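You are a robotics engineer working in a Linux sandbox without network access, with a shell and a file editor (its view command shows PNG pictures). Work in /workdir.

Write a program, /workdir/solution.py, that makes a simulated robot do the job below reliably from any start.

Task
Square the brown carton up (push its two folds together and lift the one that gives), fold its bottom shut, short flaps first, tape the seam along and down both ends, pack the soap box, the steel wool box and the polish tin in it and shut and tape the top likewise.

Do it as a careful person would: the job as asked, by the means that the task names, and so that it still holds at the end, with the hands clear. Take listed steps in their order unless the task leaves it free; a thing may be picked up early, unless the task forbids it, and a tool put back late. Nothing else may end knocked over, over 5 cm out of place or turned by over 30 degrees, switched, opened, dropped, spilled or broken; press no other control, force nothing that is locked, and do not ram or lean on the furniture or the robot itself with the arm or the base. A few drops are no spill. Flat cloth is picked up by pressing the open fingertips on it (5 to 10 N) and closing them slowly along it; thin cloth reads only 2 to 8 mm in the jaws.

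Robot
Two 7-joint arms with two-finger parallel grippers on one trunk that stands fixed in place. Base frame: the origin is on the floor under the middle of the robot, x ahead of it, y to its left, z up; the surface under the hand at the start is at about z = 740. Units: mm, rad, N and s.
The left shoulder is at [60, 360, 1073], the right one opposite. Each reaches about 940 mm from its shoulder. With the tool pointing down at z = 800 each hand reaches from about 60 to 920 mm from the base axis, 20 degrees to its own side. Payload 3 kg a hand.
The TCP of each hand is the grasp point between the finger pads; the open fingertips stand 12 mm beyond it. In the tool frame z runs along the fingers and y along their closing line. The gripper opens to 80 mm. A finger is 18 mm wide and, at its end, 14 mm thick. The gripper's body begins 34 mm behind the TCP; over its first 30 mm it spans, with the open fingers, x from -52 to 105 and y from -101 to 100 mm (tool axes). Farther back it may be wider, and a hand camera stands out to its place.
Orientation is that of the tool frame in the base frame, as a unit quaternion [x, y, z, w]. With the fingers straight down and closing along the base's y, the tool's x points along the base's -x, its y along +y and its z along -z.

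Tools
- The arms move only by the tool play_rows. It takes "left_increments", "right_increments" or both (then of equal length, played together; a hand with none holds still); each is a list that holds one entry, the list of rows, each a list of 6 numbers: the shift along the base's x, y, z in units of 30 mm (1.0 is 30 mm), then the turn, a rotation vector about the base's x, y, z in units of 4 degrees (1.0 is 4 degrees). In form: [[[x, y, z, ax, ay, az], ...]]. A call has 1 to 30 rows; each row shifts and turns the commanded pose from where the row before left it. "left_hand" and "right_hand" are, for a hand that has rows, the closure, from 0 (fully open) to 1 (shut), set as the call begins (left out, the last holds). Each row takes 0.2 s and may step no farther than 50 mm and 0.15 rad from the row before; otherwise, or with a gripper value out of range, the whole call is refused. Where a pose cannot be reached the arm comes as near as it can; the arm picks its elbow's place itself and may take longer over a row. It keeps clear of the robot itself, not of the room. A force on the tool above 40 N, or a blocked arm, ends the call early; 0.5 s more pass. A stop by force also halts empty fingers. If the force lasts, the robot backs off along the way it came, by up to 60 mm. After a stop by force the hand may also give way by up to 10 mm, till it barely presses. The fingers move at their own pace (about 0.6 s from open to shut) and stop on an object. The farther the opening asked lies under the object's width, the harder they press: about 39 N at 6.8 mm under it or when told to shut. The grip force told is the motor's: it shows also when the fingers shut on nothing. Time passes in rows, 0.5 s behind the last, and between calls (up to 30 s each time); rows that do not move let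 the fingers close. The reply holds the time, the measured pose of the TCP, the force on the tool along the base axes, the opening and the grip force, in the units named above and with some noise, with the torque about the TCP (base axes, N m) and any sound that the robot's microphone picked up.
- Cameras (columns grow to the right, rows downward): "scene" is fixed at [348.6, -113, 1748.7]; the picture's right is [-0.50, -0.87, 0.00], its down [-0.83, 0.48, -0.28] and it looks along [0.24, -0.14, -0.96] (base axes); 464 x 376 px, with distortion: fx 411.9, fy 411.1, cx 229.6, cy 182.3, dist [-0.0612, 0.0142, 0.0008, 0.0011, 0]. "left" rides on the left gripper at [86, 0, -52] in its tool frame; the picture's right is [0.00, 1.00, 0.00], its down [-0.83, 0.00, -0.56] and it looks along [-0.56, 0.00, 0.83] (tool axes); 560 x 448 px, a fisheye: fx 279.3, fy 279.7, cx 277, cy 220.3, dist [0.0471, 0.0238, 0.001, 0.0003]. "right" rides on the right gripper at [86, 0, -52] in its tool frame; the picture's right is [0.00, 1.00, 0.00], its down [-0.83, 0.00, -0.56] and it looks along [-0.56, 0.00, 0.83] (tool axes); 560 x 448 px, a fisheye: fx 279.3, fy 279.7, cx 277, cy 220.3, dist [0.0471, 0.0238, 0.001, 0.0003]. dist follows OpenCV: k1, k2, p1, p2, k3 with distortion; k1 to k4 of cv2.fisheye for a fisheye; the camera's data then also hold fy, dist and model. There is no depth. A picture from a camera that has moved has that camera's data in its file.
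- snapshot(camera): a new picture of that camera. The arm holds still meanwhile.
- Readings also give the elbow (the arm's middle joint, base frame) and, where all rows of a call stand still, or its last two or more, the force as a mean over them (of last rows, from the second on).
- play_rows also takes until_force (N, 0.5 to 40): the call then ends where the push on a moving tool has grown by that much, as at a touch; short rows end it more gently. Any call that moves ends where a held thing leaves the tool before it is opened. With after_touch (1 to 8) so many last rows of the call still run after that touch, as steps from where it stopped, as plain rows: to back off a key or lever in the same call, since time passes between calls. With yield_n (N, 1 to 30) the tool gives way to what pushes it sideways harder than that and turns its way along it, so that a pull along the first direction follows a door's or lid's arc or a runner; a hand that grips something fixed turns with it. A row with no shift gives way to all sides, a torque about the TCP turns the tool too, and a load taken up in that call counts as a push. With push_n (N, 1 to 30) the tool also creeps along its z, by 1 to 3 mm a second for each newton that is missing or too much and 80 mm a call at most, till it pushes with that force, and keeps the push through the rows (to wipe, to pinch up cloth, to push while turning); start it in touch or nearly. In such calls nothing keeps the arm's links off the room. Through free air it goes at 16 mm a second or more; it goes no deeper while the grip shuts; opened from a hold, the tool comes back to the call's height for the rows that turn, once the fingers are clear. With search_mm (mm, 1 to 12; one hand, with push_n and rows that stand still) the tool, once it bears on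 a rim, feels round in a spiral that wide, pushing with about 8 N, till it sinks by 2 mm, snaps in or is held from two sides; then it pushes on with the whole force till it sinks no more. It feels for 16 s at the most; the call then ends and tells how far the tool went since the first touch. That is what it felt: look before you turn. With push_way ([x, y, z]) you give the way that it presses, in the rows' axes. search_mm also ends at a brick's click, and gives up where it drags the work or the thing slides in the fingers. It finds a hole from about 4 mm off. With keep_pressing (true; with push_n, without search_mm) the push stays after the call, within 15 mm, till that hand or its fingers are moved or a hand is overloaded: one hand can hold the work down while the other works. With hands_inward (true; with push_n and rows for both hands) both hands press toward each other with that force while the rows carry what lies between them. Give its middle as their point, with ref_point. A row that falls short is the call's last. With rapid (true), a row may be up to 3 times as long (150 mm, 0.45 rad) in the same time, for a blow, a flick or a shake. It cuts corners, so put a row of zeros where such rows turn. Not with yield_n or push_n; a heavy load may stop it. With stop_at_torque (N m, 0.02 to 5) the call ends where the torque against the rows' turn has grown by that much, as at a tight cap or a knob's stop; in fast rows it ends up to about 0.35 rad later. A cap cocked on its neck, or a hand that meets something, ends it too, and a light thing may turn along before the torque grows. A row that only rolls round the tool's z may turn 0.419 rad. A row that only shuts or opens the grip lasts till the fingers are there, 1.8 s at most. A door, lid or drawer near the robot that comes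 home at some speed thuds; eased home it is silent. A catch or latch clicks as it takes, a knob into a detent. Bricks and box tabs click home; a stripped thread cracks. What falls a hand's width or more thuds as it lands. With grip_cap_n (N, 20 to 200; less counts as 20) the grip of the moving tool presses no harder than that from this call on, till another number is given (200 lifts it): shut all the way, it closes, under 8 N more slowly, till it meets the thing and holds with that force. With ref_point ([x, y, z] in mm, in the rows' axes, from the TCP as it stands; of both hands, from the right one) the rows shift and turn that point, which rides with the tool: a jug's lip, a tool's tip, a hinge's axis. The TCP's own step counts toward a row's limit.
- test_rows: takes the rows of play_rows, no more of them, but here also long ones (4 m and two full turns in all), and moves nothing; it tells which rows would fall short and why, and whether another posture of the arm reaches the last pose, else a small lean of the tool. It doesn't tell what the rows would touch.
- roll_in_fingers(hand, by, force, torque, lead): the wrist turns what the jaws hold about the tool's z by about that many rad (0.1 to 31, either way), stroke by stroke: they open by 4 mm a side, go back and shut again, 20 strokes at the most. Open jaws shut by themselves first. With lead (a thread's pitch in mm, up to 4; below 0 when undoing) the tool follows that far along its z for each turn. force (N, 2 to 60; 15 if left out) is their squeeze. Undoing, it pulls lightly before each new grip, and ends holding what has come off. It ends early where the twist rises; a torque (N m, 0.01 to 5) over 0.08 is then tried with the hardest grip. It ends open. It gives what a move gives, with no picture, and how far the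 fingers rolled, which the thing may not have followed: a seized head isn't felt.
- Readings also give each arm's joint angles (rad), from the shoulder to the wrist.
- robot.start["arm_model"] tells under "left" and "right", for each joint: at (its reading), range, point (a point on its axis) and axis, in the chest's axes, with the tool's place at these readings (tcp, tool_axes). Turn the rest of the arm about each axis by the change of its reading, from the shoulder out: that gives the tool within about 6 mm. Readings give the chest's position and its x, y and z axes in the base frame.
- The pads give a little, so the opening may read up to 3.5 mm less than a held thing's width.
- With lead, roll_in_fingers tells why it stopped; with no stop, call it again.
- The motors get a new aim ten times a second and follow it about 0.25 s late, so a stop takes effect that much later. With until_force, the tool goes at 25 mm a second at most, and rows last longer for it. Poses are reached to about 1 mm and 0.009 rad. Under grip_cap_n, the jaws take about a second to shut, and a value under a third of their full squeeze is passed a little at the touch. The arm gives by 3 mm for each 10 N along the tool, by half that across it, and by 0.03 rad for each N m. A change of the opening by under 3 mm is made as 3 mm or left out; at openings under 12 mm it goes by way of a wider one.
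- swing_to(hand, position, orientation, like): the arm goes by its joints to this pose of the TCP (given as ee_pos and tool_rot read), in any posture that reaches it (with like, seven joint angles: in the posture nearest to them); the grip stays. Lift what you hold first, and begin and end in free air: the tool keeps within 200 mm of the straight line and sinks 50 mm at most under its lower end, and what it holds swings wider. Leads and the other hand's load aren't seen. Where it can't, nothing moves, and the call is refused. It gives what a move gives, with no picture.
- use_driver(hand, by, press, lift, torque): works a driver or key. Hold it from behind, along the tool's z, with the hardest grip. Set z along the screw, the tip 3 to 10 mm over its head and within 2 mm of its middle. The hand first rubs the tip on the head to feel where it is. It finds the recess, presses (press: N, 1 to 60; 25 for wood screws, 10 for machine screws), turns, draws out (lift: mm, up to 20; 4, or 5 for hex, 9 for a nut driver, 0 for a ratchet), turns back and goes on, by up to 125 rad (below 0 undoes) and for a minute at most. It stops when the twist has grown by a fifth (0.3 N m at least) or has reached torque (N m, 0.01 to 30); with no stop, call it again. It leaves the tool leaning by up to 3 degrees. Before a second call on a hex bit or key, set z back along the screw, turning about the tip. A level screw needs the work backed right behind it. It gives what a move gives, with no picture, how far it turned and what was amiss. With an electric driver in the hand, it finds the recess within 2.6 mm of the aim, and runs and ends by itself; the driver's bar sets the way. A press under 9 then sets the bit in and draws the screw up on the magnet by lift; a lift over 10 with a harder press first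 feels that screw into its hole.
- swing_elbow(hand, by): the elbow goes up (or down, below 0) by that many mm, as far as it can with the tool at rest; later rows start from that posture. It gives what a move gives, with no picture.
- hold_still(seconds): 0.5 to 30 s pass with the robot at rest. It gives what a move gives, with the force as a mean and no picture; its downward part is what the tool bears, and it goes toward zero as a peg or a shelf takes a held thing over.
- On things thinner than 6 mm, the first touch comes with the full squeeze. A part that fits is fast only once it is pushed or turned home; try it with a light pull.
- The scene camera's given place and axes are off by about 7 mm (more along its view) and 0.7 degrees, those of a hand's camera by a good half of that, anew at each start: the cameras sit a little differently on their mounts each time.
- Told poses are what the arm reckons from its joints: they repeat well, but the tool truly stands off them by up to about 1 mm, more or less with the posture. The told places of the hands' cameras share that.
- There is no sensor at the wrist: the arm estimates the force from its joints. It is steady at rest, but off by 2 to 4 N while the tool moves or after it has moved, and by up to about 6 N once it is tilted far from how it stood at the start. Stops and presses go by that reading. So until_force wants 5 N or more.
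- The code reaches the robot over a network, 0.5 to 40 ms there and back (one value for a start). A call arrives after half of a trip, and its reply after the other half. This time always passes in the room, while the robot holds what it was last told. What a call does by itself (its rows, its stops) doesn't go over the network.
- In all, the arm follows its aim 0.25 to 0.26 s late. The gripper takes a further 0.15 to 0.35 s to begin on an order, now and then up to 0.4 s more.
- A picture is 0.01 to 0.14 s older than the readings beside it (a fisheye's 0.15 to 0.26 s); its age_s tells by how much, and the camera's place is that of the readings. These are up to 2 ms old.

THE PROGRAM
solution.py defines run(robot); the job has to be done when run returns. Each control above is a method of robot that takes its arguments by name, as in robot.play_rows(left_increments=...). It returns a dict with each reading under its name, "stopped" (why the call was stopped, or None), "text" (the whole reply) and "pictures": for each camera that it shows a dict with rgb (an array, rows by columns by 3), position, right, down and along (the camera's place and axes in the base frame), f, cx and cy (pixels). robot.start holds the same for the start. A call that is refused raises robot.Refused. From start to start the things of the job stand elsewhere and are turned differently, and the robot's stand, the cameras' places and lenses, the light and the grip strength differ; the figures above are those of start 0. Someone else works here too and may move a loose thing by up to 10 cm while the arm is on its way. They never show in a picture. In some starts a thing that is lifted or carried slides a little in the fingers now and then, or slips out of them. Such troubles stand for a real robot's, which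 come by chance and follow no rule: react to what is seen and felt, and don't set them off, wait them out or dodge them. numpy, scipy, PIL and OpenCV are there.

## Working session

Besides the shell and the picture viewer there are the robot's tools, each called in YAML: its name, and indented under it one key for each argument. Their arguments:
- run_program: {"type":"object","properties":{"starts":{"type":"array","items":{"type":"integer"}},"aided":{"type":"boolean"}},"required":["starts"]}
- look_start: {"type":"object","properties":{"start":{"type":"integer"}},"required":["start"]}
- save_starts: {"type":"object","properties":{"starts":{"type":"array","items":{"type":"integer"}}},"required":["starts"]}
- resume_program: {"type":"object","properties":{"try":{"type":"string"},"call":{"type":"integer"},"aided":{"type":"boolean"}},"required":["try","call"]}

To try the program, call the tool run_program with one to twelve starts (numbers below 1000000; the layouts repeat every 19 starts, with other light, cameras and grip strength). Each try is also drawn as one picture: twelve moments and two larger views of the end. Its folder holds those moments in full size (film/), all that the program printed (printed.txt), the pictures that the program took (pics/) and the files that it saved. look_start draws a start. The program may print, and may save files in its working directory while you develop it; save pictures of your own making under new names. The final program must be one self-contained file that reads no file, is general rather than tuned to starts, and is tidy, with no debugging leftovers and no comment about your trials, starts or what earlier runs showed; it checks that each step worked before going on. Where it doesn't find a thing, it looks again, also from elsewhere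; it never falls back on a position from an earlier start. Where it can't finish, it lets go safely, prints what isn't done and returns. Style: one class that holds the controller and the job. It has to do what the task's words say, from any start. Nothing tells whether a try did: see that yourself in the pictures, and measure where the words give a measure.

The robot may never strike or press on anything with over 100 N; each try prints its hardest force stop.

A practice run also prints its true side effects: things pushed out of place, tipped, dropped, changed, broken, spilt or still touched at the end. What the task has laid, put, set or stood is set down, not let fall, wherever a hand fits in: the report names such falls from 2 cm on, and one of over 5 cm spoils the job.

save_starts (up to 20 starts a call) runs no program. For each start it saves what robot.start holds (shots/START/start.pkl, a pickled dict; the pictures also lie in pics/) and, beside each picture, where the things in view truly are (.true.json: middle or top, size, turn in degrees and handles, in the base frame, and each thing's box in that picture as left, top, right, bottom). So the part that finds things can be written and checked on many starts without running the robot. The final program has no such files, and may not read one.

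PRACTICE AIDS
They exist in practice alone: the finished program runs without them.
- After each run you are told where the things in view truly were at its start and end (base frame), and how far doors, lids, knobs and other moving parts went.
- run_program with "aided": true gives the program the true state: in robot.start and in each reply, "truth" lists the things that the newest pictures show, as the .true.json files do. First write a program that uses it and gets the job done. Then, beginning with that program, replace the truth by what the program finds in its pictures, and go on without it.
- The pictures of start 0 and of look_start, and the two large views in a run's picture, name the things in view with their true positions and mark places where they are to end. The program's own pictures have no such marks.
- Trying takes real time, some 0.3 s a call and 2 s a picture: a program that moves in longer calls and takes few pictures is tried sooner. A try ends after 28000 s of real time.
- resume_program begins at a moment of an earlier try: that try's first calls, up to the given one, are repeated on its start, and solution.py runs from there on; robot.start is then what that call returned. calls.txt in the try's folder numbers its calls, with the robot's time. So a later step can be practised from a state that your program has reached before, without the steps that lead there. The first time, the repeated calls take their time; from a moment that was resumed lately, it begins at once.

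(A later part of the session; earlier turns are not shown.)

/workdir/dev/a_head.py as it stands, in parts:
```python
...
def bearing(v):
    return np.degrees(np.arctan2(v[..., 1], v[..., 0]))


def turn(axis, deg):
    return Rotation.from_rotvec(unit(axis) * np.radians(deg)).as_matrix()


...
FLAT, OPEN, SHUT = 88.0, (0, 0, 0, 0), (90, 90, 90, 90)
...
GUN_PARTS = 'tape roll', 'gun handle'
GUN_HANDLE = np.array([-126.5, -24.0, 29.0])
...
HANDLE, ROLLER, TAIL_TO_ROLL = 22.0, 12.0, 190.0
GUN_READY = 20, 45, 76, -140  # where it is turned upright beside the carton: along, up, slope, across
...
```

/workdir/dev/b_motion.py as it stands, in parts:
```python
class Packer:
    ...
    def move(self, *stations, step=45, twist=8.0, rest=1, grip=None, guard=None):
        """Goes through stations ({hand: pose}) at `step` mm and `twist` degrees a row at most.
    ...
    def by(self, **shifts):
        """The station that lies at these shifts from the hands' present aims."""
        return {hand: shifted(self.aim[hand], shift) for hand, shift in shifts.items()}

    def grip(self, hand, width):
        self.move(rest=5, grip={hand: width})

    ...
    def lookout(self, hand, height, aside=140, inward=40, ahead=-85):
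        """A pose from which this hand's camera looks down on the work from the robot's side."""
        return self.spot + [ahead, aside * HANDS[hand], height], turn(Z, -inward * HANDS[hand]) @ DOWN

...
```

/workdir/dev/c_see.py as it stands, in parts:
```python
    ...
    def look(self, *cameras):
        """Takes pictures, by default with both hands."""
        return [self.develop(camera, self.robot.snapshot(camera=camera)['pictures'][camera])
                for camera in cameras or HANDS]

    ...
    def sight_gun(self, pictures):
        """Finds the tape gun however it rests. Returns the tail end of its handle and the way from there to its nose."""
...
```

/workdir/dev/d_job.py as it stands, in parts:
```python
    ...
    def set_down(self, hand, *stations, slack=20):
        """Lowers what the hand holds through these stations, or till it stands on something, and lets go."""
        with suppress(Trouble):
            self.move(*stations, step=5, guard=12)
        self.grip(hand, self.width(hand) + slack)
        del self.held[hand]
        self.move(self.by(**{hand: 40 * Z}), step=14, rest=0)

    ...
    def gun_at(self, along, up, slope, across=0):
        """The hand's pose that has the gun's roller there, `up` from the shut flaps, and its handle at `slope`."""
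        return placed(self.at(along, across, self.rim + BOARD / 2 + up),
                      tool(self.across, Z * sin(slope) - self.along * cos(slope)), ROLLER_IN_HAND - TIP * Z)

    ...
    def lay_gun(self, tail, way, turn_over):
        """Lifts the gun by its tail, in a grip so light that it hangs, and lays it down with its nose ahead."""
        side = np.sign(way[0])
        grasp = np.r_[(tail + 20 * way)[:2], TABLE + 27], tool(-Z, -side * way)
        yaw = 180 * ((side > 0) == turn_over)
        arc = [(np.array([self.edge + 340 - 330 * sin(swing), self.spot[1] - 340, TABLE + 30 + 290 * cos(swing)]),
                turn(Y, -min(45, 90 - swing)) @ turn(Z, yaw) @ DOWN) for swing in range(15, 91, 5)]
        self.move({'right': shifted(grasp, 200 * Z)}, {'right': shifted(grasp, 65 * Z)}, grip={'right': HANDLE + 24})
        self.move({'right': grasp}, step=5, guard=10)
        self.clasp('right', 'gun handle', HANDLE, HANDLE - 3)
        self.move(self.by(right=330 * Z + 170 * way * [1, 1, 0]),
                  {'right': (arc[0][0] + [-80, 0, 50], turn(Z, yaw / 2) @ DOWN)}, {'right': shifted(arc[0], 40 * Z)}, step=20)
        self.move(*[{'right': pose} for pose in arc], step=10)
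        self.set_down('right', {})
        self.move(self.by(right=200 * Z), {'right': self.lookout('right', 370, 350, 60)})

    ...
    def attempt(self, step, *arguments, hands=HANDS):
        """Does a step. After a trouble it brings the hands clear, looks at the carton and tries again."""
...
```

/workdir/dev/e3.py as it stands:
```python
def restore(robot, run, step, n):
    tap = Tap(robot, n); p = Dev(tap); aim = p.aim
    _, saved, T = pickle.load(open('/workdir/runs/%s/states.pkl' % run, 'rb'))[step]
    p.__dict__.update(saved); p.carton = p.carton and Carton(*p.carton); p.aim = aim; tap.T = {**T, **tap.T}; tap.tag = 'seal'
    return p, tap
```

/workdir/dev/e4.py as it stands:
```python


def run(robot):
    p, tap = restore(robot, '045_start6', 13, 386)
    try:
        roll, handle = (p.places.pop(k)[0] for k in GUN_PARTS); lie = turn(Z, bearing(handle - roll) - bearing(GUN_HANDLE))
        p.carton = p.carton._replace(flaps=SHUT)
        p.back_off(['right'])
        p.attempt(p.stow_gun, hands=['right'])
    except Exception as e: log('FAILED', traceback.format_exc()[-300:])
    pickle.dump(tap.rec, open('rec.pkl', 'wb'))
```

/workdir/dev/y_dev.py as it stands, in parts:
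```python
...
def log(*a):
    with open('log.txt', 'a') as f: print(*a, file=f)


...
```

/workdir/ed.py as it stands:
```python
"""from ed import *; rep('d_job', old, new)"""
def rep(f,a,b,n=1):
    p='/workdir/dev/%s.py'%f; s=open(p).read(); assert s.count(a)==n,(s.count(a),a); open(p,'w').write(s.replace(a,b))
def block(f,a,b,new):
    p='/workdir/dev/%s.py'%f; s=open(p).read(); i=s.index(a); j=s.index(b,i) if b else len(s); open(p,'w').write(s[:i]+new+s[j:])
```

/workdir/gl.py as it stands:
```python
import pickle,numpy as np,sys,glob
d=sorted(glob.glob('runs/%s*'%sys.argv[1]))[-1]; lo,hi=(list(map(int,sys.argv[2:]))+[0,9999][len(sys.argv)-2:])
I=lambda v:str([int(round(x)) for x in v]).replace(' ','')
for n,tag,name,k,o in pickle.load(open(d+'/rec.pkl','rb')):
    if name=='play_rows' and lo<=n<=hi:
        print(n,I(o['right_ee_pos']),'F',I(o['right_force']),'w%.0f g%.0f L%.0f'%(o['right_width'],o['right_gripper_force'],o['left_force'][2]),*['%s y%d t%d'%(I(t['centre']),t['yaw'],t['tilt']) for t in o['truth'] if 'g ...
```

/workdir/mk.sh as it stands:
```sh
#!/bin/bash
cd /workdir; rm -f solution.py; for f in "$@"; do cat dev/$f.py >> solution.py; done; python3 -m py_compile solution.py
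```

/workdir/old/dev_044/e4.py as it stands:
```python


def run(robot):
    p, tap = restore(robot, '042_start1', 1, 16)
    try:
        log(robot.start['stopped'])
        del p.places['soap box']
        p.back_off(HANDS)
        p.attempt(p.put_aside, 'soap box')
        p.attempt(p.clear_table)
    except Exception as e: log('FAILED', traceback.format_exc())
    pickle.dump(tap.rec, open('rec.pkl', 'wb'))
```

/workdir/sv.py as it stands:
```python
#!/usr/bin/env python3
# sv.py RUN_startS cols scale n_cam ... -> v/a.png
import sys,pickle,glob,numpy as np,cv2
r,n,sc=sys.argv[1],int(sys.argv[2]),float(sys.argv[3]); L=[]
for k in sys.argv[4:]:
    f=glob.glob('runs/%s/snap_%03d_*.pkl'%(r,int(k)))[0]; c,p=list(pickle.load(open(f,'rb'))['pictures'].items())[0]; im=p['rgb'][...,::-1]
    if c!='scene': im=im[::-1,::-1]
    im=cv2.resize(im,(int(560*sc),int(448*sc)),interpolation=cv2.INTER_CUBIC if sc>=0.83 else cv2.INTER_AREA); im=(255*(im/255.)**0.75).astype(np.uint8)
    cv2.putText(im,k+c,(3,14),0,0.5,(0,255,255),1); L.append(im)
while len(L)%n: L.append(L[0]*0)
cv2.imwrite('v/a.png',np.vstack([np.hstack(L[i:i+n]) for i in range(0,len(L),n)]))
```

```bash
cd /workdir; grep -vE "^seal|note" runs/047*/log.txt | cut -c1-170 | head -20; python3 gl.py 047 398 | head -40
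```

```text
TROUBLE None
   gun [ 409.2 -405.9  755.1] [93. 37.  8.] true [541.0, -335.0, 769.0] [[458.0, -382.0, 769.0]] 19.0 0
   found tape roll [ 572.7 -314.2] 15 err [-1.8  1.3] -0.0
   found gun handle [ 464.4 -379.4] 19 err [1.7 0. ] 0.1
   handle 36163 changed 0.137 end row 354
   found tape roll [ 657.1 -368.4] 15 err [-1.8  2. ] 0.0
398 [368,-180,1110] F [0,0,0] w80 g0 L-1 [541,-335,769] y19 t0   
401 [484,-366,939] F [1,-1,0] w80 g0 L-0 [541,-335,769] y19 t0   
404 [513,-362,834] F [0,0,0] w46 g0 L-1 [541,-335,769] y19 t0   
405 [513,-362,770] F [0,0,0] w46 g0 L-2 [541,-335,769] y19 t0   
406 [513,-362,770] F [1,-1,0] w22 g26 L-2 [541,-335,769] y20 t0   
408 [550,-349,900] F [-1,0,-6] w22 g26 L-1 [572,-323,882] y20 t29   
409 [546,-290,899] F [2,0,-5] w22 g27 L0 [570,-265,881] y16 t30   
410 [630,-400,899] F [0,0,-6] w22 g28 L-0 [656,-378,881] y12 t30   
411 [592,-408,771] F [0,-1,-2] w22 g27 L0 [623,-385,770] y12 t0   
412 [591,-408,771] F [0,0,1] w48 g0 L0 [623,-385,769] y11 t0   
413 [592,-408,810] F [0,0,-1] w48 g0 L1 [623,-385,769] y11 t0   
414 [561,-408,941] F [2,-1,-2] w48 g0 L-1 [623,-385,769] y11 t0   
```

```bash
cd /workdir; sed -i "s/13, 386)/13, 393)/; /p.back_off(\['right'\])/d" dev/e4.py; ./mk.sh $(cat parts) y_dev e3 e4
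```

```text
(no output)
```

resume_program:
  try: "045_start6"
  call: 393
  aided: true

```text
start 6: the program ran to its end; ended at 829 s after 22 calls; force stops 0; side effects: none; picture: runs/048_start6/film.png
truly, at the start (base frame, mm): brown carton middle [541.0, -51.0, 742.0], turned -111.0 degrees; soap box middle [746.0, 198.0, 757.0], turned -65.0 degrees; brown carton inside top [500.0, -36.0, 818.0], turned -111.0 degrees; steel wool box middle [542.0, 336.0, 760.0], turned 19.0 degrees; polish tin middle [578.0, 176.0, 756.0], turned 75.0 degrees; brown carton front top flap middle [624.0, -83.0, 742.0], turned to 0.0 degrees (shut 90.0, open 0.0); brown carton left top flap middle [633.0, -49.0, 748.0], turned to 0.0 degrees (shut 90.0, open 0.0); brown carton back top flap middle [571.0, -223.0, 751.0], turned to 0.0 degrees (shut 90.0, open 0.0); brown carton left wall middle [554.0, -19.0, 748.0], turned to 2.0 degrees (shut 90.0, open 0.0); brown carton back wall middle [488.0, -192.0, 751.0], turned to 178.0 degrees (shut 90.0, open 0.0); red tape gun middle [624.0, -386.0, 769.0], turned 10.0 degrees; carton leaflet middle [920.0, 25.0, 873.0], turned -86.0 degrees; brown carton left bottom flap middle [474.0, 11.0, 748.0], turned to 0.0 degrees (shut 90.0, open 0.0); brown carton front bottom flap middle [458.0, -20.0, 742.0], turned to 0.0 degrees (shut 90.0, open 0.0); brown carton back bottom flap middle [405.0, -160.0, 751.0], turned to 0.0 degrees (shut 90.0, open 0.0); orange cloth middle [813.0, 380.0, 766.0], its own corners [[887.0, 343.0, 743.0], [803.0, 428.0, 743.0], [715.0, 435.0, 743.0], [812.0, 256.0, 743.0]], 28% lying open
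truly, at the end (base frame, mm): brown carton middle [476.0, 78.0, 792.0], turned 15.0 degrees; brown carton front top flap middle [486.0, 41.0, 843.0], turned to 90.3 degrees (shut 90.0, open 0.0); red tape gun middle [623.0, -386.0, 769.0], turned 12.0 degrees; brown carton left top flap middle [426.0, -15.0, 839.0], turned to 90.0 degrees (shut 90.0, open 0.0); brown carton right top flap middle [568.0, 23.0, 839.0], turned to 90.0 degrees (shut 90.0, open 0.0); brown carton back top flap middle [507.0, -33.0, 843.0], turned to 90.2 degrees (shut 90.0, open 0.0); brown carton front bottom flap middle [486.0, 41.0, 742.0], turned to 90.1 degrees (shut 90.0, open 0.0); brown carton left wall middle [389.0, -26.0, 792.0], turned to 89.4 degrees (shut 90.0, open 0.0); brown carton right wall middle [605.0, 33.0, 792.0], turned to 89.4 degrees (shut 90.0, open 0.0); brown carton back wall middle [518.0, -70.0, 792.0], turned to 90.6 degrees (shut 90.0, open 0.0); brown carton back bottom flap middle [508.0, -33.0, 742.0], turned to 90.1 degrees (shut 90.0, open 0.0)
truly, parts that move: brown carton front top flap turns from 90 (shut) to 0 (open) degrees: 0 at the start, 0 to 90.3 on the way, 90.3 at the end; brown carton left top flap turns from 90 (shut) to 0 (open) degrees: 0 at the start, 0 to 90 on the way, 90 at the end; brown carton back top flap turns from 90 (shut) to 0 (open) degrees: 0 at the start, 0 to 90.2 on the way, 90.2 at the end; brown carton left wall turns from 90 (shut) to 0 (open) degrees: 2 at the start, 2 to 89.4 on the way, 89.4 at the end; brown carton back wall turns from 90 (shut) to 0 (open) degrees: 178 at the start, 90.6 to 178 on the way, 90.6 at the end; brown carton left bottom flap turns from 90 (shut) to 0 (open) degrees: 0 at the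 start, 0 to 0 on the way, 0 at the end; brown carton front bottom flap turns from 90 (shut) to 0 (open) degrees: 0 at the start, 0 to 90.1 on the way, 90.1 at the end; brown carton back bottom flap turns from 90 (shut) to 0 (open) degrees: 0 at the start, 0 to 90.1 on the way, 90.1 at the end
```

```bash
cd /workdir; grep -vE "^seal|note|found" runs/048*/log.txt | cut -c1-170 | head -20; python3 gl.py 048 398 | head -36
```

```text
   gun [ 308.5 -447.6  763.5] [99. 17. -2.] true [453.0, -404.0, 769.0] [[364.0, -436.0, 769.0]] 9.0 0
   handle 35783 changed 0.145 end row 360
398 [368,-180,1110] F [0,-1,0] w80 g0 L-1 [453,-404,769] y9 t0   
401 [392,-428,939] F [0,-2,0] w80 g0 L-1 [453,-404,769] y9 t0   
404 [421,-426,834] F [-2,-1,0] w46 g0 L0 [453,-404,769] y9 t0   
405 [421,-426,769] F [1,-2,-1] w46 g0 L-0 [453,-404,769] y9 t0   
406 [420,-426,769] F [0,-1,2] w22 g27 L-0 [453,-403,769] y11 t0   
408 [459,-419,899] F [2,-1,-3] w22 g27 L-2 [487,-397,881] y10 t30   
409 [546,-290,899] F [0,1,-6] w22 g27 L1 [571,-266,881] y16 t29   
410 [630,-401,899] F [-1,1,-4] w22 g27 L-1 [656,-378,881] y12 t30   
411 [591,-409,771] F [0,-1,-3] w22 g27 L-1 [623,-386,771] y12 t0   
412 [591,-409,771] F [1,0,0] w48 g0 L-1 [623,-386,769] y12 t0   
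413 [591,-409,811] F [0,0,-3] w48 g0 L0 [623,-386,769] y12 t0   
414 [561,-408,941] F [1,0,0] w48 g0 L-0 [623,-386,769] y12 t0   
```

```bash
cd /workdir; grep "== step 7" runs/045_start14/log.txt runs/044_start37/log.txt; cat > dev/e4.py <<'E'


def views(p):
    pictures = []
    for aside in (350, 270, 190):
        p.move({'right': p.lookout('right', 370, aside, 0, -130)}, grip={'right': 80}); pictures += p.look('right')
    return pictures


def run(robot):
    p, tap = restore(robot, '045_start6', 13, 415)
    try:
        roll, handle = (p.places[k][0] for k in GUN_PARTS); lie = turn(Z, bearing(handle - roll) - bearing(GUN_HANDLE))
        p.carton = p.carton._replace(flaps=SHUT)
        p.lay_gun(*p.sight_gun(views(p)), True)
        del p.places['tape roll']
        p.attempt(p.lift_gun, hands=['right'])
        p.roll(GUN_READY, (-60, -50, 120, -140), (-100, -70, 157, -125), step=22, twist=6)
        p.set_down('right', {'right': p.gun_at(-100, -92, 157, -125)}) if 0 else p.move({'right': p.gun_at(-100, -93, 157, -125)}, step=3)
        p.grip('right', 50); del p.held['right']
        p.move(p.by(right=-60 * p.across), p.by(right=-80 * p.across + 250 * Z), {'right': p.gun_at(0, 150, 60, -250)}, {'right': p.lookout('right', 370, 300, 0)}, step=20)
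        p.attempt(p.stow_gun, hands=['right'])
    except Exception as e: log('FAILED', traceback.format_exc()[-300:])
    pickle.dump(tap.rec, open('rec.pkl', 'wb'))
E
./mk.sh $(cat parts) y_dev e3 e4; tail -2 runs/048_start6/calls.txt | cut -c1-100
```

```text
runs/045_start14/log.txt:== step 7 turn_upright [] after call 189 t=368
runs/044_start37/log.txt:== step 7 turn_upright [] after call 185 t=370
414 828.8 s play_rows
415 828.8 s snapshot
```

resume_program:
  try: "048_start6"
  call: 415
  aided: true

```text
start 6: the program ran to its end; ended at 843 s after 10 calls; force stops 0; side effects: none; picture: runs/049_start6/film.png
truly, at the start (base frame, mm): brown carton middle [541.0, -51.0, 742.0], turned -111.0 degrees; soap box middle [746.0, 198.0, 757.0], turned -65.0 degrees; brown carton inside top [500.0, -36.0, 818.0], turned -111.0 degrees; steel wool box middle [542.0, 336.0, 760.0], turned 19.0 degrees; polish tin middle [578.0, 176.0, 756.0], turned 75.0 degrees; brown carton front top flap middle [624.0, -83.0, 742.0], turned to 0.0 degrees (shut 90.0, open 0.0); brown carton left top flap middle [633.0, -49.0, 748.0], turned to 0.0 degrees (shut 90.0, open 0.0); brown carton back top flap middle [571.0, -223.0, 751.0], turned to 0.0 degrees (shut 90.0, open 0.0); brown carton left wall middle [554.0, -19.0, 748.0], turned to 2.0 degrees (shut 90.0, open 0.0); brown carton back wall middle [488.0, -192.0, 751.0], turned to 178.0 degrees (shut 90.0, open 0.0); red tape gun middle [624.0, -386.0, 769.0], turned 10.0 degrees; carton leaflet middle [920.0, 25.0, 873.0], turned -86.0 degrees; brown carton left bottom flap middle [474.0, 11.0, 748.0], turned to 0.0 degrees (shut 90.0, open 0.0); brown carton front bottom flap middle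 [458.0, -20.0, 742.0], turned to 0.0 degrees (shut 90.0, open 0.0); brown carton back bottom flap middle [405.0, -160.0, 751.0], turned to 0.0 degrees (shut 90.0, open 0.0); orange cloth middle [813.0, 380.0, 766.0], its own corners [[887.0, 343.0, 743.0], [803.0, 428.0, 743.0], [715.0, 435.0, 743.0], [812.0, 256.0, 743.0]], 28% lying open
truly, at the end (base frame, mm): brown carton middle [476.0, 78.0, 792.0], turned 15.0 degrees; brown carton inside top [496.0, 4.0, 748.0], turned 15.0 degrees; red tape gun middle [633.0, -386.0, 769.0], turned 12.0 degrees; brown carton front top flap middle [486.0, 41.0, 843.0], turned to 90.3 degrees (shut 90.0, open 0.0); brown carton left top flap middle [426.0, -15.0, 839.0], turned to 90.0 degrees (shut 90.0, open 0.0); brown carton right top flap middle [568.0, 23.0, 839.0], turned to 90.0 degrees (shut 90.0, open 0.0); brown carton back top flap middle [507.0, -33.0, 843.0], turned to 90.2 degrees (shut 90.0, open 0.0); brown carton front bottom flap middle [486.0, 41.0, 742.0], turned to 90.1 degrees (shut 90.0, open 0.0); brown carton left wall middle [389.0, -26.0, 792.0], turned to 89.4 degrees (shut 90.0, open 0.0); brown carton right wall middle [605.0, 33.0, 792.0], turned to 89.4 degrees (shut 90.0, open 0.0); brown carton back wall middle [518.0, -70.0, 792.0], turned to 90.6 degrees (shut 90.0, open 0.0); brown carton back bottom flap middle [508.0, -33.0, 742.0], turned to 90.1 degrees (shut 90.0, open 0.0)
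truly, parts that move: brown carton front top flap turns from 90 (shut) to 0 (open) degrees: 0 at the start, 0 to 90.3 on the way, 90.3 at the end; brown carton left top flap turns from 90 (shut) to 0 (open) degrees: 0 at the start, 0 to 90 on the way, 90 at the end; brown carton back top flap turns from 90 (shut) to 0 (open) degrees: 0 at the start, 0 to 90.2 on the way, 90.2 at the end; brown carton left wall turns from 90 (shut) to 0 (open) degrees: 2 at the start, 2 to 89.4 on the way, 89.4 at the end; brown carton back wall turns from 90 (shut) to 0 (open) degrees: 178 at the start, 90.6 to 178 on the way, 90.6 at the end; brown carton left bottom flap turns from 90 (shut) to 0 (open) degrees: 0 at the start, 0 to 0 on the way, 0 at the end; brown carton front bottom flap turns from 90 (shut) to 0 (open) degrees: 0 at the start, 0 to 90.1 on the way, 90.1 at the end; brown carton back bottom flap turns from 90 (shut) to 0 (open) degrees: 0 at the start, 0 to 90.1 on the way, 90.1 at the end
```

```bash
cd /workdir; grep -vE "^seal|note|found" runs/049*/log.txt | cut -c1-170 | head -20; python3 gl.py 049 421 | grep -v "^... .368,-...,11.0" | head -50
```

```text
   gun [ 481.  -436.4  758.7] [97. 22.  5.] true [623.0, -386.0, 769.0] [[535.0, -422.0, 769.0]] 12.0 0
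FAILED     ~~~~~~~~~^^^^^^^^^^^^^^^^^^^^^^^^^^^^^^^^^^^^^^^^^^^^^^^^^
  File "solution.py", line 171, in call
    raise Trouble(self.readings['stopped'] or 'a pose was out of reach')
<run_path>.Trouble: stopped in row 5 (right hand): the held thing left the tool; the commanded pose is now the measured one

422 [501,-433,831] F [0,1,-2] w46 g0 L-2 [623,-386,769] y12 t0   
423 [501,-433,767] F [0,1,1] w46 g0 L-2 [623,-386,769] y12 t0   
424 [501,-433,767] F [0,1,1] w22 g13 L-2 [623,-387,769] y13 t0   
425 [537,-424,839] F [0,-1,0] w19 g0 L-2 [633,-386,769] y12 t0 ): the held thing left the tool;  
```

```bash
cd /workdir; python3 - <<'E'
from ed import *
rep('e4',"'045_start6', 13, 415","'045_start14', 7, 189")
rep('e4',"(-60, -50, 120, -140), (-100, -70, 157, -125)","(-60, 53 - p.rim, 120, -140), (-100, 33 - p.rim, 157, -125)")
rep('e4',"p.set_down('right', {'right': p.gun_at(-100, -92, 157, -125)}) if 0 else p.move({'right': p.gun_at(-100, -93, 157, -125)}, step=3)","p.move({'right': p.gun_at(-100, 11 - p.rim, 157, -125)}, step=3)")
E
./mk.sh $(cat parts) y_dev e3 e4
```

```text
(no output)
```

resume_program:
  try: "045_start14"
  call: 189
  aided: true

```text
start 14: the program ran to its end; ended at 510 s after 65 calls; force stops 1, the hardest at 53 N; side effects: tape gun is still touched; picture: runs/050_start14/film.png
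truly, at the start (base frame, mm): brown carton middle [560.0, -55.0, 742.0], turned -90.0 degrees; soap box middle [726.0, 125.0, 757.0], turned 179.0 degrees; brown carton inside top [515.0, -55.0, 818.0], turned -90.0 degrees; steel wool box middle [590.0, 234.0, 760.0], turned -121.0 degrees; polish tin middle [598.0, 101.0, 756.0], turned -130.0 degrees; brown carton back top flap middle [649.0, -205.0, 751.0], turned to 0.0 degrees (shut 90.0, open 0.0); brown carton back wall middle [560.0, -205.0, 751.0], turned to 178.0 degrees (shut 90.0, open 0.0); brown carton back bottom flap middle [471.0, -205.0, 751.0], turned to 0.0 degrees (shut 90.0, open 0.0); brown carton front top flap middle [649.0, -55.0, 742.0], turned to 0.0 degrees (shut 90.0, open 0.0); brown carton left top flap middle [645.0, -20.0, 748.0], turned to 0.0 degrees (shut 90.0, open 0.0); brown carton left wall middle [560.0, -20.0, 748.0], turned to 2.0 degrees (shut 90.0, open 0.0); brown carton front bottom flap middle [471.0, -55.0, 742.0], turned to 0.0 degrees (shut 90.0, open 0.0); carton leaflet middle [889.0, -130.0, 873.0], turned -90.0 degrees; brown carton left bottom flap middle [475.0, -20.0, 748.0], turned to 0.0 degrees (shut 90.0, open 0.0); red tape gun middle [624.0, -436.0, 769.0], turned 10.0 degrees; orange cloth middle [813.0, 330.0, 766.0], its own corners [[887.0, 293.0, 743.0], [803.0, 378.0, 743.0], [715.0, 385.0, 743.0], [812.0, 206.0, 743.0]], 28% lying open
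truly, at the end (base frame, mm): brown carton middle [493.0, 85.0, 866.0], turned -164.0 degrees; soap box middle [576.0, 362.0, 757.0], turned 179.0 degrees; brown carton inside top [514.0, 11.0, 911.0], turned -164.0 degrees; steel wool box middle [459.0, 478.0, 760.0], turned -1.0 degrees; polish tin middle [452.0, 358.0, 756.0], turned -85.0 degrees; red tape gun middle [596.0, -90.0, 818.0], turned -158.0 degrees; brown carton back wall middle [534.0, -63.0, 866.0], turned to 90.5 degrees (shut 90.0, open 0.0); brown carton back top flap middle [534.0, -63.0, 778.0], turned to 0.6 degrees (shut 90.0, open 0.0); brown carton left wall middle [621.0, 42.0, 866.0], turned to 89.5 degrees (shut 90.0, open 0.0); brown carton back bottom flap middle [524.0, -26.0, 917.0], turned to 90.2 degrees (shut 90.0, open 0.0); brown carton left bottom flap middle [584.0, 32.0, 913.0], turned to 90.0 degrees (shut 90.0, open 0.0); brown carton left top flap middle [621.0, 42.0, 782.0], turned to -0.0 degrees (shut 90.0, open 0.0); brown carton front bottom flap middle [503.0, 48.0, 917.0], turned to 90.3 degrees (shut 90.0, open 0.0); brown carton right bottom flap middle [443.0, -10.0, 913.0], turned to 90.1 degrees (shut 90.0, open 0.0); brown carton right wall middle [406.0, -20.0, 866.0], turned to 89.5 degrees (shut 90.0, open 0.0); brown carton front top flap middle [493.0, 85.0, 778.0], turned to 0.5 degrees (shut 90.0, open 0.0)
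truly, parts that move: brown carton back top flap turns from 90 (shut) to 0 (open) degrees: 0 at the start, 0 to 1.6 on the way, 0.6 at the end; brown carton back wall turns from 90 (shut) to 0 (open) degrees: 178 at the start, 45 to 178 on the way, 90.5 at the end; brown carton back bottom flap turns from 90 (shut) to 0 (open) degrees: 0 at the start, 0 to 90.3 on the way, 90.2 at the end; brown carton front top flap turns from 90 (shut) to 0 (open) degrees: 0 at the start, -0.5 to 0.6 on the way, 0.5 at the end; brown carton left top flap turns from 90 (shut) to 0 (open) degrees: 0 at the start, 0 to 0 on the way, -0 at the end; brown carton left wall turns from 90 (shut) to 0 (open) degrees: 2 at the start, 2 to 135 on the way, 89.5 at the end; brown carton front bottom flap turns from 90 (shut) to 0 (open) degrees: 0 at the start, -1.9 to 90.3 on the way, 90.3 at the end; brown carton left bottom flap turns from 90 (shut) to 0 (open) degrees: 0 at the start, 0 to 140.2 on the way, 90 at the end
```

```bash
cd /workdir; grep -vE "^seal|note|found" runs/050*/log.txt | cut -c1-170 | head -20; python3 gl.py 050 195 | grep -v "^... .382,-...,11.." | head -50
```

```text
   gun [ 481.3 -480.   761.7] [98. 20. -0.] true [624.0, -435.0, 769.0] [[536.0, -471.0, 769.0]] 12.0 0
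   gun [ 373.4 -327.3  757.5] [100.   1.  10.] true [523.0, -345.0, 767.0] [[429.0, -328.0, 761.0]] 0.0 176
   gun [ 375.3 -327.8  757.5] [100.   0.   5.] true [525.0, -346.0, 767.0] [[432.0, -329.0, 761.0]] 0.0 176
   gun [ 375.4 -336.8  766. ] [100.   3.  -1.] true [524.0, -316.0, 769.0] [[431.0, -336.0, 769.0]] 2.0 0
   handle 42495 changed 0.078 end row 375
FAILED ^^^^^
  File "solution.py", line 171, in call
    raise Trouble(self.readings['stopped'] or 'a pose was out of reach')
<run_path>.Trouble: stopped in row 4 (right hand): the force on the tool passed its limit at 53 N (the readings are from after the stop); the commanded pose is now the me

196 [501,-476,831] F [-1,-1,0] w46 g0 L1 [624,-435,769] y12 t0   
197 [501,-476,767] F [0,0,1] w46 g0 L-0 [624,-435,769] y12 t0   
198 [501,-476,767] F [-1,0,1] w22 g17 L-0 [624,-434,769] y11 t0   
199 [559,-330,1099] F [-2,0,-3] w22 g17 L-0 [545,-310,969] y82 t81   
200 [633,-330,1089] F [-2,0,-3] w22 g17 L-1 [668,-348,960] y-1 t105   
201 [443,-330,931] F [-2,-2,1] w22 g17 L0 [549,-346,850] y1 t143   
202 [389,-329,772] F [-2,0,3] w22 g17 L1 [524,-346,769] y0 t180   
203 [389,-330,772] F [-2,0,3] w22 g16 L1 [524,-346,769] y0 t180   
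204 [389,-330,771] F [-1,0,2] w42 g0 L1 [523,-345,767] y0 t176   
205 [389,-330,810] F [-2,-1,0] w42 g0 L1 [523,-345,767] y0 t176   
206 [427,-339,1110] F [-1,0,-1] w42 g0 L-2 [523,-345,767] y0 t176   
211 [383,-179,1109] F [-2,-2,1] w80 g0 L1   
214 [572,-323,887] F [-1,-2,4] w0 g33 L1 [523,-345,767] y0 t176   
215 [572,-322,813] F [1,-1,6] w0 g33 L0 [522,-347,768] y0 t175 d): the force on the tool change  
216 [573,-323,812] F [2,0,10] w0 g33 L0 [522,-347,768] y0 t175   
217 [577,-319,812] F [-3,-2,14] w0 g33 L0 [527,-344,768] y0 t174   
218 [427,-340,1109] F [-1,0,3] w0 g34 L0 [525,-346,767] y0 t176   
221 [381,-260,1109] F [-1,0,1] w80 g0 L-0 [525,-346,767] y0 t176   
226 [395,-328,832] F [-1,-1,1] w46 g0 L3 [525,-346,767] y0 t176   
227 [396,-328,768] F [-1,0,2] w46 g0 L1 [525,-346,767] y0 t176   
228 [396,-329,768] F [-1,-1,2] w22 g17 L1 [525,-346,767] y0 t176   
229 [553,-330,1101] F [-1,0,-3] w22 g18 L1 [574,-311,970] y82 t104   
230 [633,-330,1091] F [-1,-1,-2] w22 g18 L-0 [674,-314,962] y-2 t77   
231 [443,-331,932] F [-1,0,2] w22 g18 L3 [554,-315,854] y-1 t39   
232 [389,-330,773] F [0,-1,0] w22 g18 L0 [525,-313,775] y0 t2   
233 [388,-330,773] F [0,0,0] w22 g18 L0 [525,-313,775] y0 t2   
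234 [388,-331,772] F [-1,0,3] w42 g0 L0 [524,-316,769] y2 t0   
235 [388,-331,811] F [-2,0,0] w42 g0 L-0 [524,-316,769] y2 t0   
236 [426,-340,1110] F [-2,0,0] w42 g0 L0 [524,-316,769] y2 t0   
239 [381,-260,1110] F [-1,0,0] w80 g0 L1 [524,-316,769] y2 t0   
241 [381,-180,1111] F [-1,-1,1] w80 g0 L-0   
244 [459,-334,939] F [0,0,0] w80 g0 L2 [524,-316,769] y2 t0   
247 [489,-334,834] F [-2,-1,2] w46 g0 L2 [524,-316,769] y2 t0   
248 [490,-334,769] F [-2,-1,1] w46 g0 L1 [524,-316,769] y2 t0   
249 [490,-334,769] F [-2,-1,1] w22 g42 L1 [524,-314,769] y3 t0   
251 [529,-331,900] F [-1,0,-5] w22 g43 L1 [559,-312,874] y3 t24   
252 [538,-290,899] F [-2,-1,-4] w22 g43 L0 [563,-265,874] y16 t24   
253 [613,-98,882] F [0,-4,6] w22 g42 L0 [596,-97,841] y-156 t86   
254 [624,-89,851] F [1,-4,9] w22 g43 L0 [596,-90,818] y-158 t89 ): the force on the tool passed   
```

```bash
cd /workdir; python3 - <<'E'
from ed import *
rep('d_job',"HANDLE, HANDLE - 3)","HANDLE, HANDLE - 5.5)")
rep('e4',"7, 189","7, 254")
block('e4',"        p.lay_gun(","        p.grip('right', 50)","        del p.places['tape roll']\n")
rep('e4',"; del p.held['right']","")
E
./mk.sh $(cat parts) y_dev e3 e4
```

```text
(no output)
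```

resume_program:
  try: "050_start14"
  call: 254
  aided: true

```text
start 14: the program ran to its end; ended at 595 s after 63 calls; force stops 3, the hardest at 62 N; side effects: none; picture: runs/051_start14/film.png
truly, at the start (base frame, mm): brown carton middle [560.0, -55.0, 742.0], turned -90.0 degrees; soap box middle [726.0, 125.0, 757.0], turned 179.0 degrees; brown carton inside top [515.0, -55.0, 818.0], turned -90.0 degrees; steel wool box middle [590.0, 234.0, 760.0], turned -121.0 degrees; polish tin middle [598.0, 101.0, 756.0], turned -130.0 degrees; brown carton back top flap middle [649.0, -205.0, 751.0], turned to 0.0 degrees (shut 90.0, open 0.0); brown carton back wall middle [560.0, -205.0, 751.0], turned to 178.0 degrees (shut 90.0, open 0.0); brown carton back bottom flap middle [471.0, -205.0, 751.0], turned to 0.0 degrees (shut 90.0, open 0.0); brown carton front top flap middle [649.0, -55.0, 742.0], turned to 0.0 degrees (shut 90.0, open 0.0); brown carton left top flap middle [645.0, -20.0, 748.0], turned to 0.0 degrees (shut 90.0, open 0.0); brown carton left wall middle [560.0, -20.0, 748.0], turned to 2.0 degrees (shut 90.0, open 0.0); brown carton front bottom flap middle [471.0, -55.0, 742.0], turned to 0.0 degrees (shut 90.0, open 0.0); carton leaflet middle [889.0, -130.0, 873.0], turned -90.0 degrees; brown carton left bottom flap middle [475.0, -20.0, 748.0], turned to 0.0 degrees (shut 90.0, open 0.0); red tape gun middle [624.0, -436.0, 769.0], turned 10.0 degrees; orange cloth middle [813.0, 330.0, 766.0], its own corners [[887.0, 293.0, 743.0], [803.0, 378.0, 743.0], [715.0, 385.0, 743.0], [812.0, 206.0, 743.0]], 28% lying open
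truly, at the end (base frame, mm): brown carton middle [493.0, 85.0, 866.0], turned -164.0 degrees; soap box middle [576.0, 362.0, 757.0], turned 179.0 degrees; brown carton inside top [514.0, 11.0, 911.0], turned -164.0 degrees; steel wool box middle [459.0, 478.0, 760.0], turned -1.0 degrees; polish tin middle [452.0, 358.0, 756.0], turned -85.0 degrees; brown carton front bottom flap middle [503.0, 48.0, 917.0], turned to 90.3 degrees (shut 90.0, open 0.0); brown carton right bottom flap middle [443.0, -10.0, 913.0], turned to 90.1 degrees (shut 90.0, open 0.0); brown carton left bottom flap middle [584.0, 32.0, 913.0], turned to 90.0 degrees (shut 90.0, open 0.0); brown carton back bottom flap middle [524.0, -26.0, 917.0], turned to 90.2 degrees (shut 90.0, open 0.0); brown carton right wall middle [406.0, -20.0, 866.0], turned to 89.5 degrees (shut 90.0, open 0.0); brown carton left wall middle [621.0, 42.0, 866.0], turned to 89.5 degrees (shut 90.0, open 0.0); brown carton back wall middle [534.0, -63.0, 866.0], turned to 90.5 degrees (shut 90.0, open 0.0); brown carton front top flap middle [493.0, 85.0, 778.0], turned to 0.5 degrees (shut 90.0, open 0.0); red tape gun middle [394.0, -360.0, 769.0], turned -37.0 degrees; brown carton right top flap middle [406.0, -20.0, 782.0], turned to 0.0 degrees (shut 90.0, open 0.0); brown carton back top flap middle [534.0, -63.0, 778.0], turned to 0.6 degrees (shut 90.0, open 0.0)
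truly, parts that move: brown carton back top flap turns from 90 (shut) to 0 (open) degrees: 0 at the start, 0 to 0.6 on the way, 0.6 at the end; brown carton back wall turns from 90 (shut) to 0 (open) degrees: 178 at the start, 90.5 to 178 on the way, 90.5 at the end; brown carton back bottom flap turns from 90 (shut) to 0 (open) degrees: 0 at the start, 0 to 90.2 on the way, 90.2 at the end; brown carton front top flap turns from 90 (shut) to 0 (open) degrees: 0 at the start, 0 to 0.5 on the way, 0.5 at the end; brown carton left top flap turns from 90 (shut) to 0 (open) degrees: 0 at the start, 0 to 0 on the way, 0 at the end; brown carton left wall turns from 90 (shut) to 0 (open) degrees: 2 at the start, 2 to 89.5 on the way, 89.5 at the end; brown carton front bottom flap turns from 90 (shut) to 0 (open) degrees: 0 at the start, 0 to 90.3 on the way, 90.3 at the end; brown carton left bottom flap turns from 90 (shut) to 0 (open) degrees: 0 at the start, 0 to 90 on the way, 90 at the end
```

```bash
cd /workdir; grep -vE "^seal|note|found" runs/051*/log.txt | cut -c1-170 | head -14; python3 gl.py 051 255 | grep -v "^... .38.,-...,11.." | head -24
```

```text
   gun [ 277.8 -296.7  721.1] [ 74. -52.  44.] true [394.0, -360.0, 769.0] [[309.0, -317.0, 769.0]] -37.0 0
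TROUBLE a pose was out of reach
   gun [ 271.1 -284.7  785.4] [ 79. -61.  -9.] true [394.0, -360.0, 769.0] [[309.0, -317.0, 769.0]] -37.0 0
TROUBLE a pose was out of reach
   gun [ 269.9 -284.9  781.2] [ 80. -60.  -5.] true [394.0, -360.0, 769.0] [[309.0, -317.0, 769.0]] -37.0 0
TROUBLE a pose was out of reach
   gun [ 269.7 -285.2  781.2] [ 79. -60.  -9.] true [394.0, -360.0, 769.0] [[309.0, -317.0, 769.0]] -37.0 0
TROUBLE a pose was out of reach
FAILED ine 186, in play
    self.call(self.robot.play_rows, stations[-1], **arguments)
    ~~~~~~~~~^^^^^^^^^^^^^^^^^^^^^^^^^^^^^^^^^^^^^^^^^^^^^^^^^
  File "solution.py", line 171, in call
    raise Trouble(self.readings['stopped'] or 'a pose was out of reach')
<run_path>.Trouble: a pose was out of reach
255 [624,-88,835] F [0,-4,7] w50 g0 L-1   
256 [518,-249,1227] F [2,-4,7] w50 g0 L-0   
257 [427,-290,1110] F [-2,-1,2] w50 g0 L2 [394,-360,769] y-37 t0   
265 [294,-307,951] F [-1,0,1] w46 g0 L0 [394,-360,769] y-37 t0  OUT 
267 [293,-307,951] F [-1,0,1] w46 g0 L0 [394,-360,769] y-37 t0   
268 [293,-307,951] F [-1,0,1] w66 g0 L0 [394,-360,769] y-37 t0   
269 [294,-307,985] F [-1,-1,-1] w66 g0 L0 [394,-360,769] y-37 t0   
270 [294,-306,1069] F [-2,0,1] w66 g0 L1 [394,-360,769] y-37 t0   
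271 [427,-300,1109] F [0,0,1] w80 g0 L0 [394,-360,769] y-37 t0   
280 [289,-297,956] F [-1,0,0] w46 g0 L1 [394,-360,769] y-37 t0  OUT 
282 [288,-297,957] F [-1,0,0] w46 g0 L1 [394,-360,769] y-37 t0   
283 [288,-297,957] F [-1,0,0] w66 g0 L0 [394,-360,769] y-37 t0   
284 [288,-297,991] F [-2,-1,0] w66 g0 L0 [394,-360,769] y-37 t0   
285 [288,-297,1070] F [-1,0,0] w66 g0 L2 [394,-360,769] y-37 t0   
286 [426,-300,1110] F [-2,0,2] w80 g0 L1 [394,-360,769] y-37 t0   
295 [288,-297,957] F [-2,0,0] w46 g0 L2 [394,-360,769] y-37 t0  OUT 
297 [288,-297,957] F [-2,0,1] w46 g0 L2 [394,-360,769] y-37 t0   
298 [288,-297,957] F [-2,0,1] w66 g0 L2 [394,-360,769] y-37 t0   
299 [288,-297,992] F [-1,0,-1] w66 g0 L2 [394,-360,769] y-37 t0   
300 [288,-296,1070] F [-2,-1,1] w66 g0 L3 [394,-360,769] y-37 t0   
301 [427,-299,1109] F [-1,1,2] w80 g0 L0 [394,-360,769] y-37 t0   
310 [288,-297,957] F [-2,-1,0] w46 g0 L-1 [394,-360,769] y-37 t0  OUT 
312 [287,-297,957] F [-2,-1,1] w46 g0 L-1 [394,-360,769] y-37 t0   
313 [287,-297,957] F [-2,-1,1] w66 g0 L-1 [394,-360,769] y-37 t0   
```

```bash
cd /workdir; grep -B1 "note" runs/051*/log.txt | grep -vE "^--" | cut -c1-200 | head -8; grep -c "passed its limit" runs/051*/log.txt; cp runs/045_start14/states.pkl runs/051_start14/; ./sv.py 051_start14 3 0.6 259 261 263; grep -iE "stop|force" runs/051_start14/calls.txt | head
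```

```text
seal @265 L F[-2,0,0] w80 R F[-1,0,1] w46 j4:0.00 | [493,85,866] y-164 t90 B90,90,90,90 T0,0,?,0 W89
   note: right hand out of reach, approached as far as the arm can: row 6 (row 6: joint 2, 4 at its end (1 is at the shoulder); short by 17.0 mm and 0.0 rad)
seal @280 L F[0,-1,1] w80 R F[-1,0,0] w46 j4:0.00 | [493,85,866] y-164 t90 B90,90,90,90 T0,0,?,0 W89
   note: right hand out of reach, approached as far as the arm can: row 6 (row 6: joint 2, 4 at its end (1 is at the shoulder); short by 23.0 mm and 0.0 rad)
seal @295 L F[2,-2,2] w80 R F[-2,0,0] w46 j4:0.01 | [493,85,866] y-164 t90 B90,90,90,90 T0,0,?,0 W89
   note: right hand out of reach, approached as far as the arm can: row 6 (row 6: joint 2, 4 at its end (1 is at the shoulder); short by 23.0 mm and 0.0 rad)
seal @310 L F[-1,0,-1] w80 R F[-2,-1,0] w46 j4:0.00 | [493,85,866] y-164 t90 B90,90,90,90 T0,0,?,0 W89
   note: right hand out of reach, approached as far as the arm can: row 6 (row 6: joint 2, 4 at its end (1 is at the shoulder); short by 24.0 mm and 0.0 rad)
0
```

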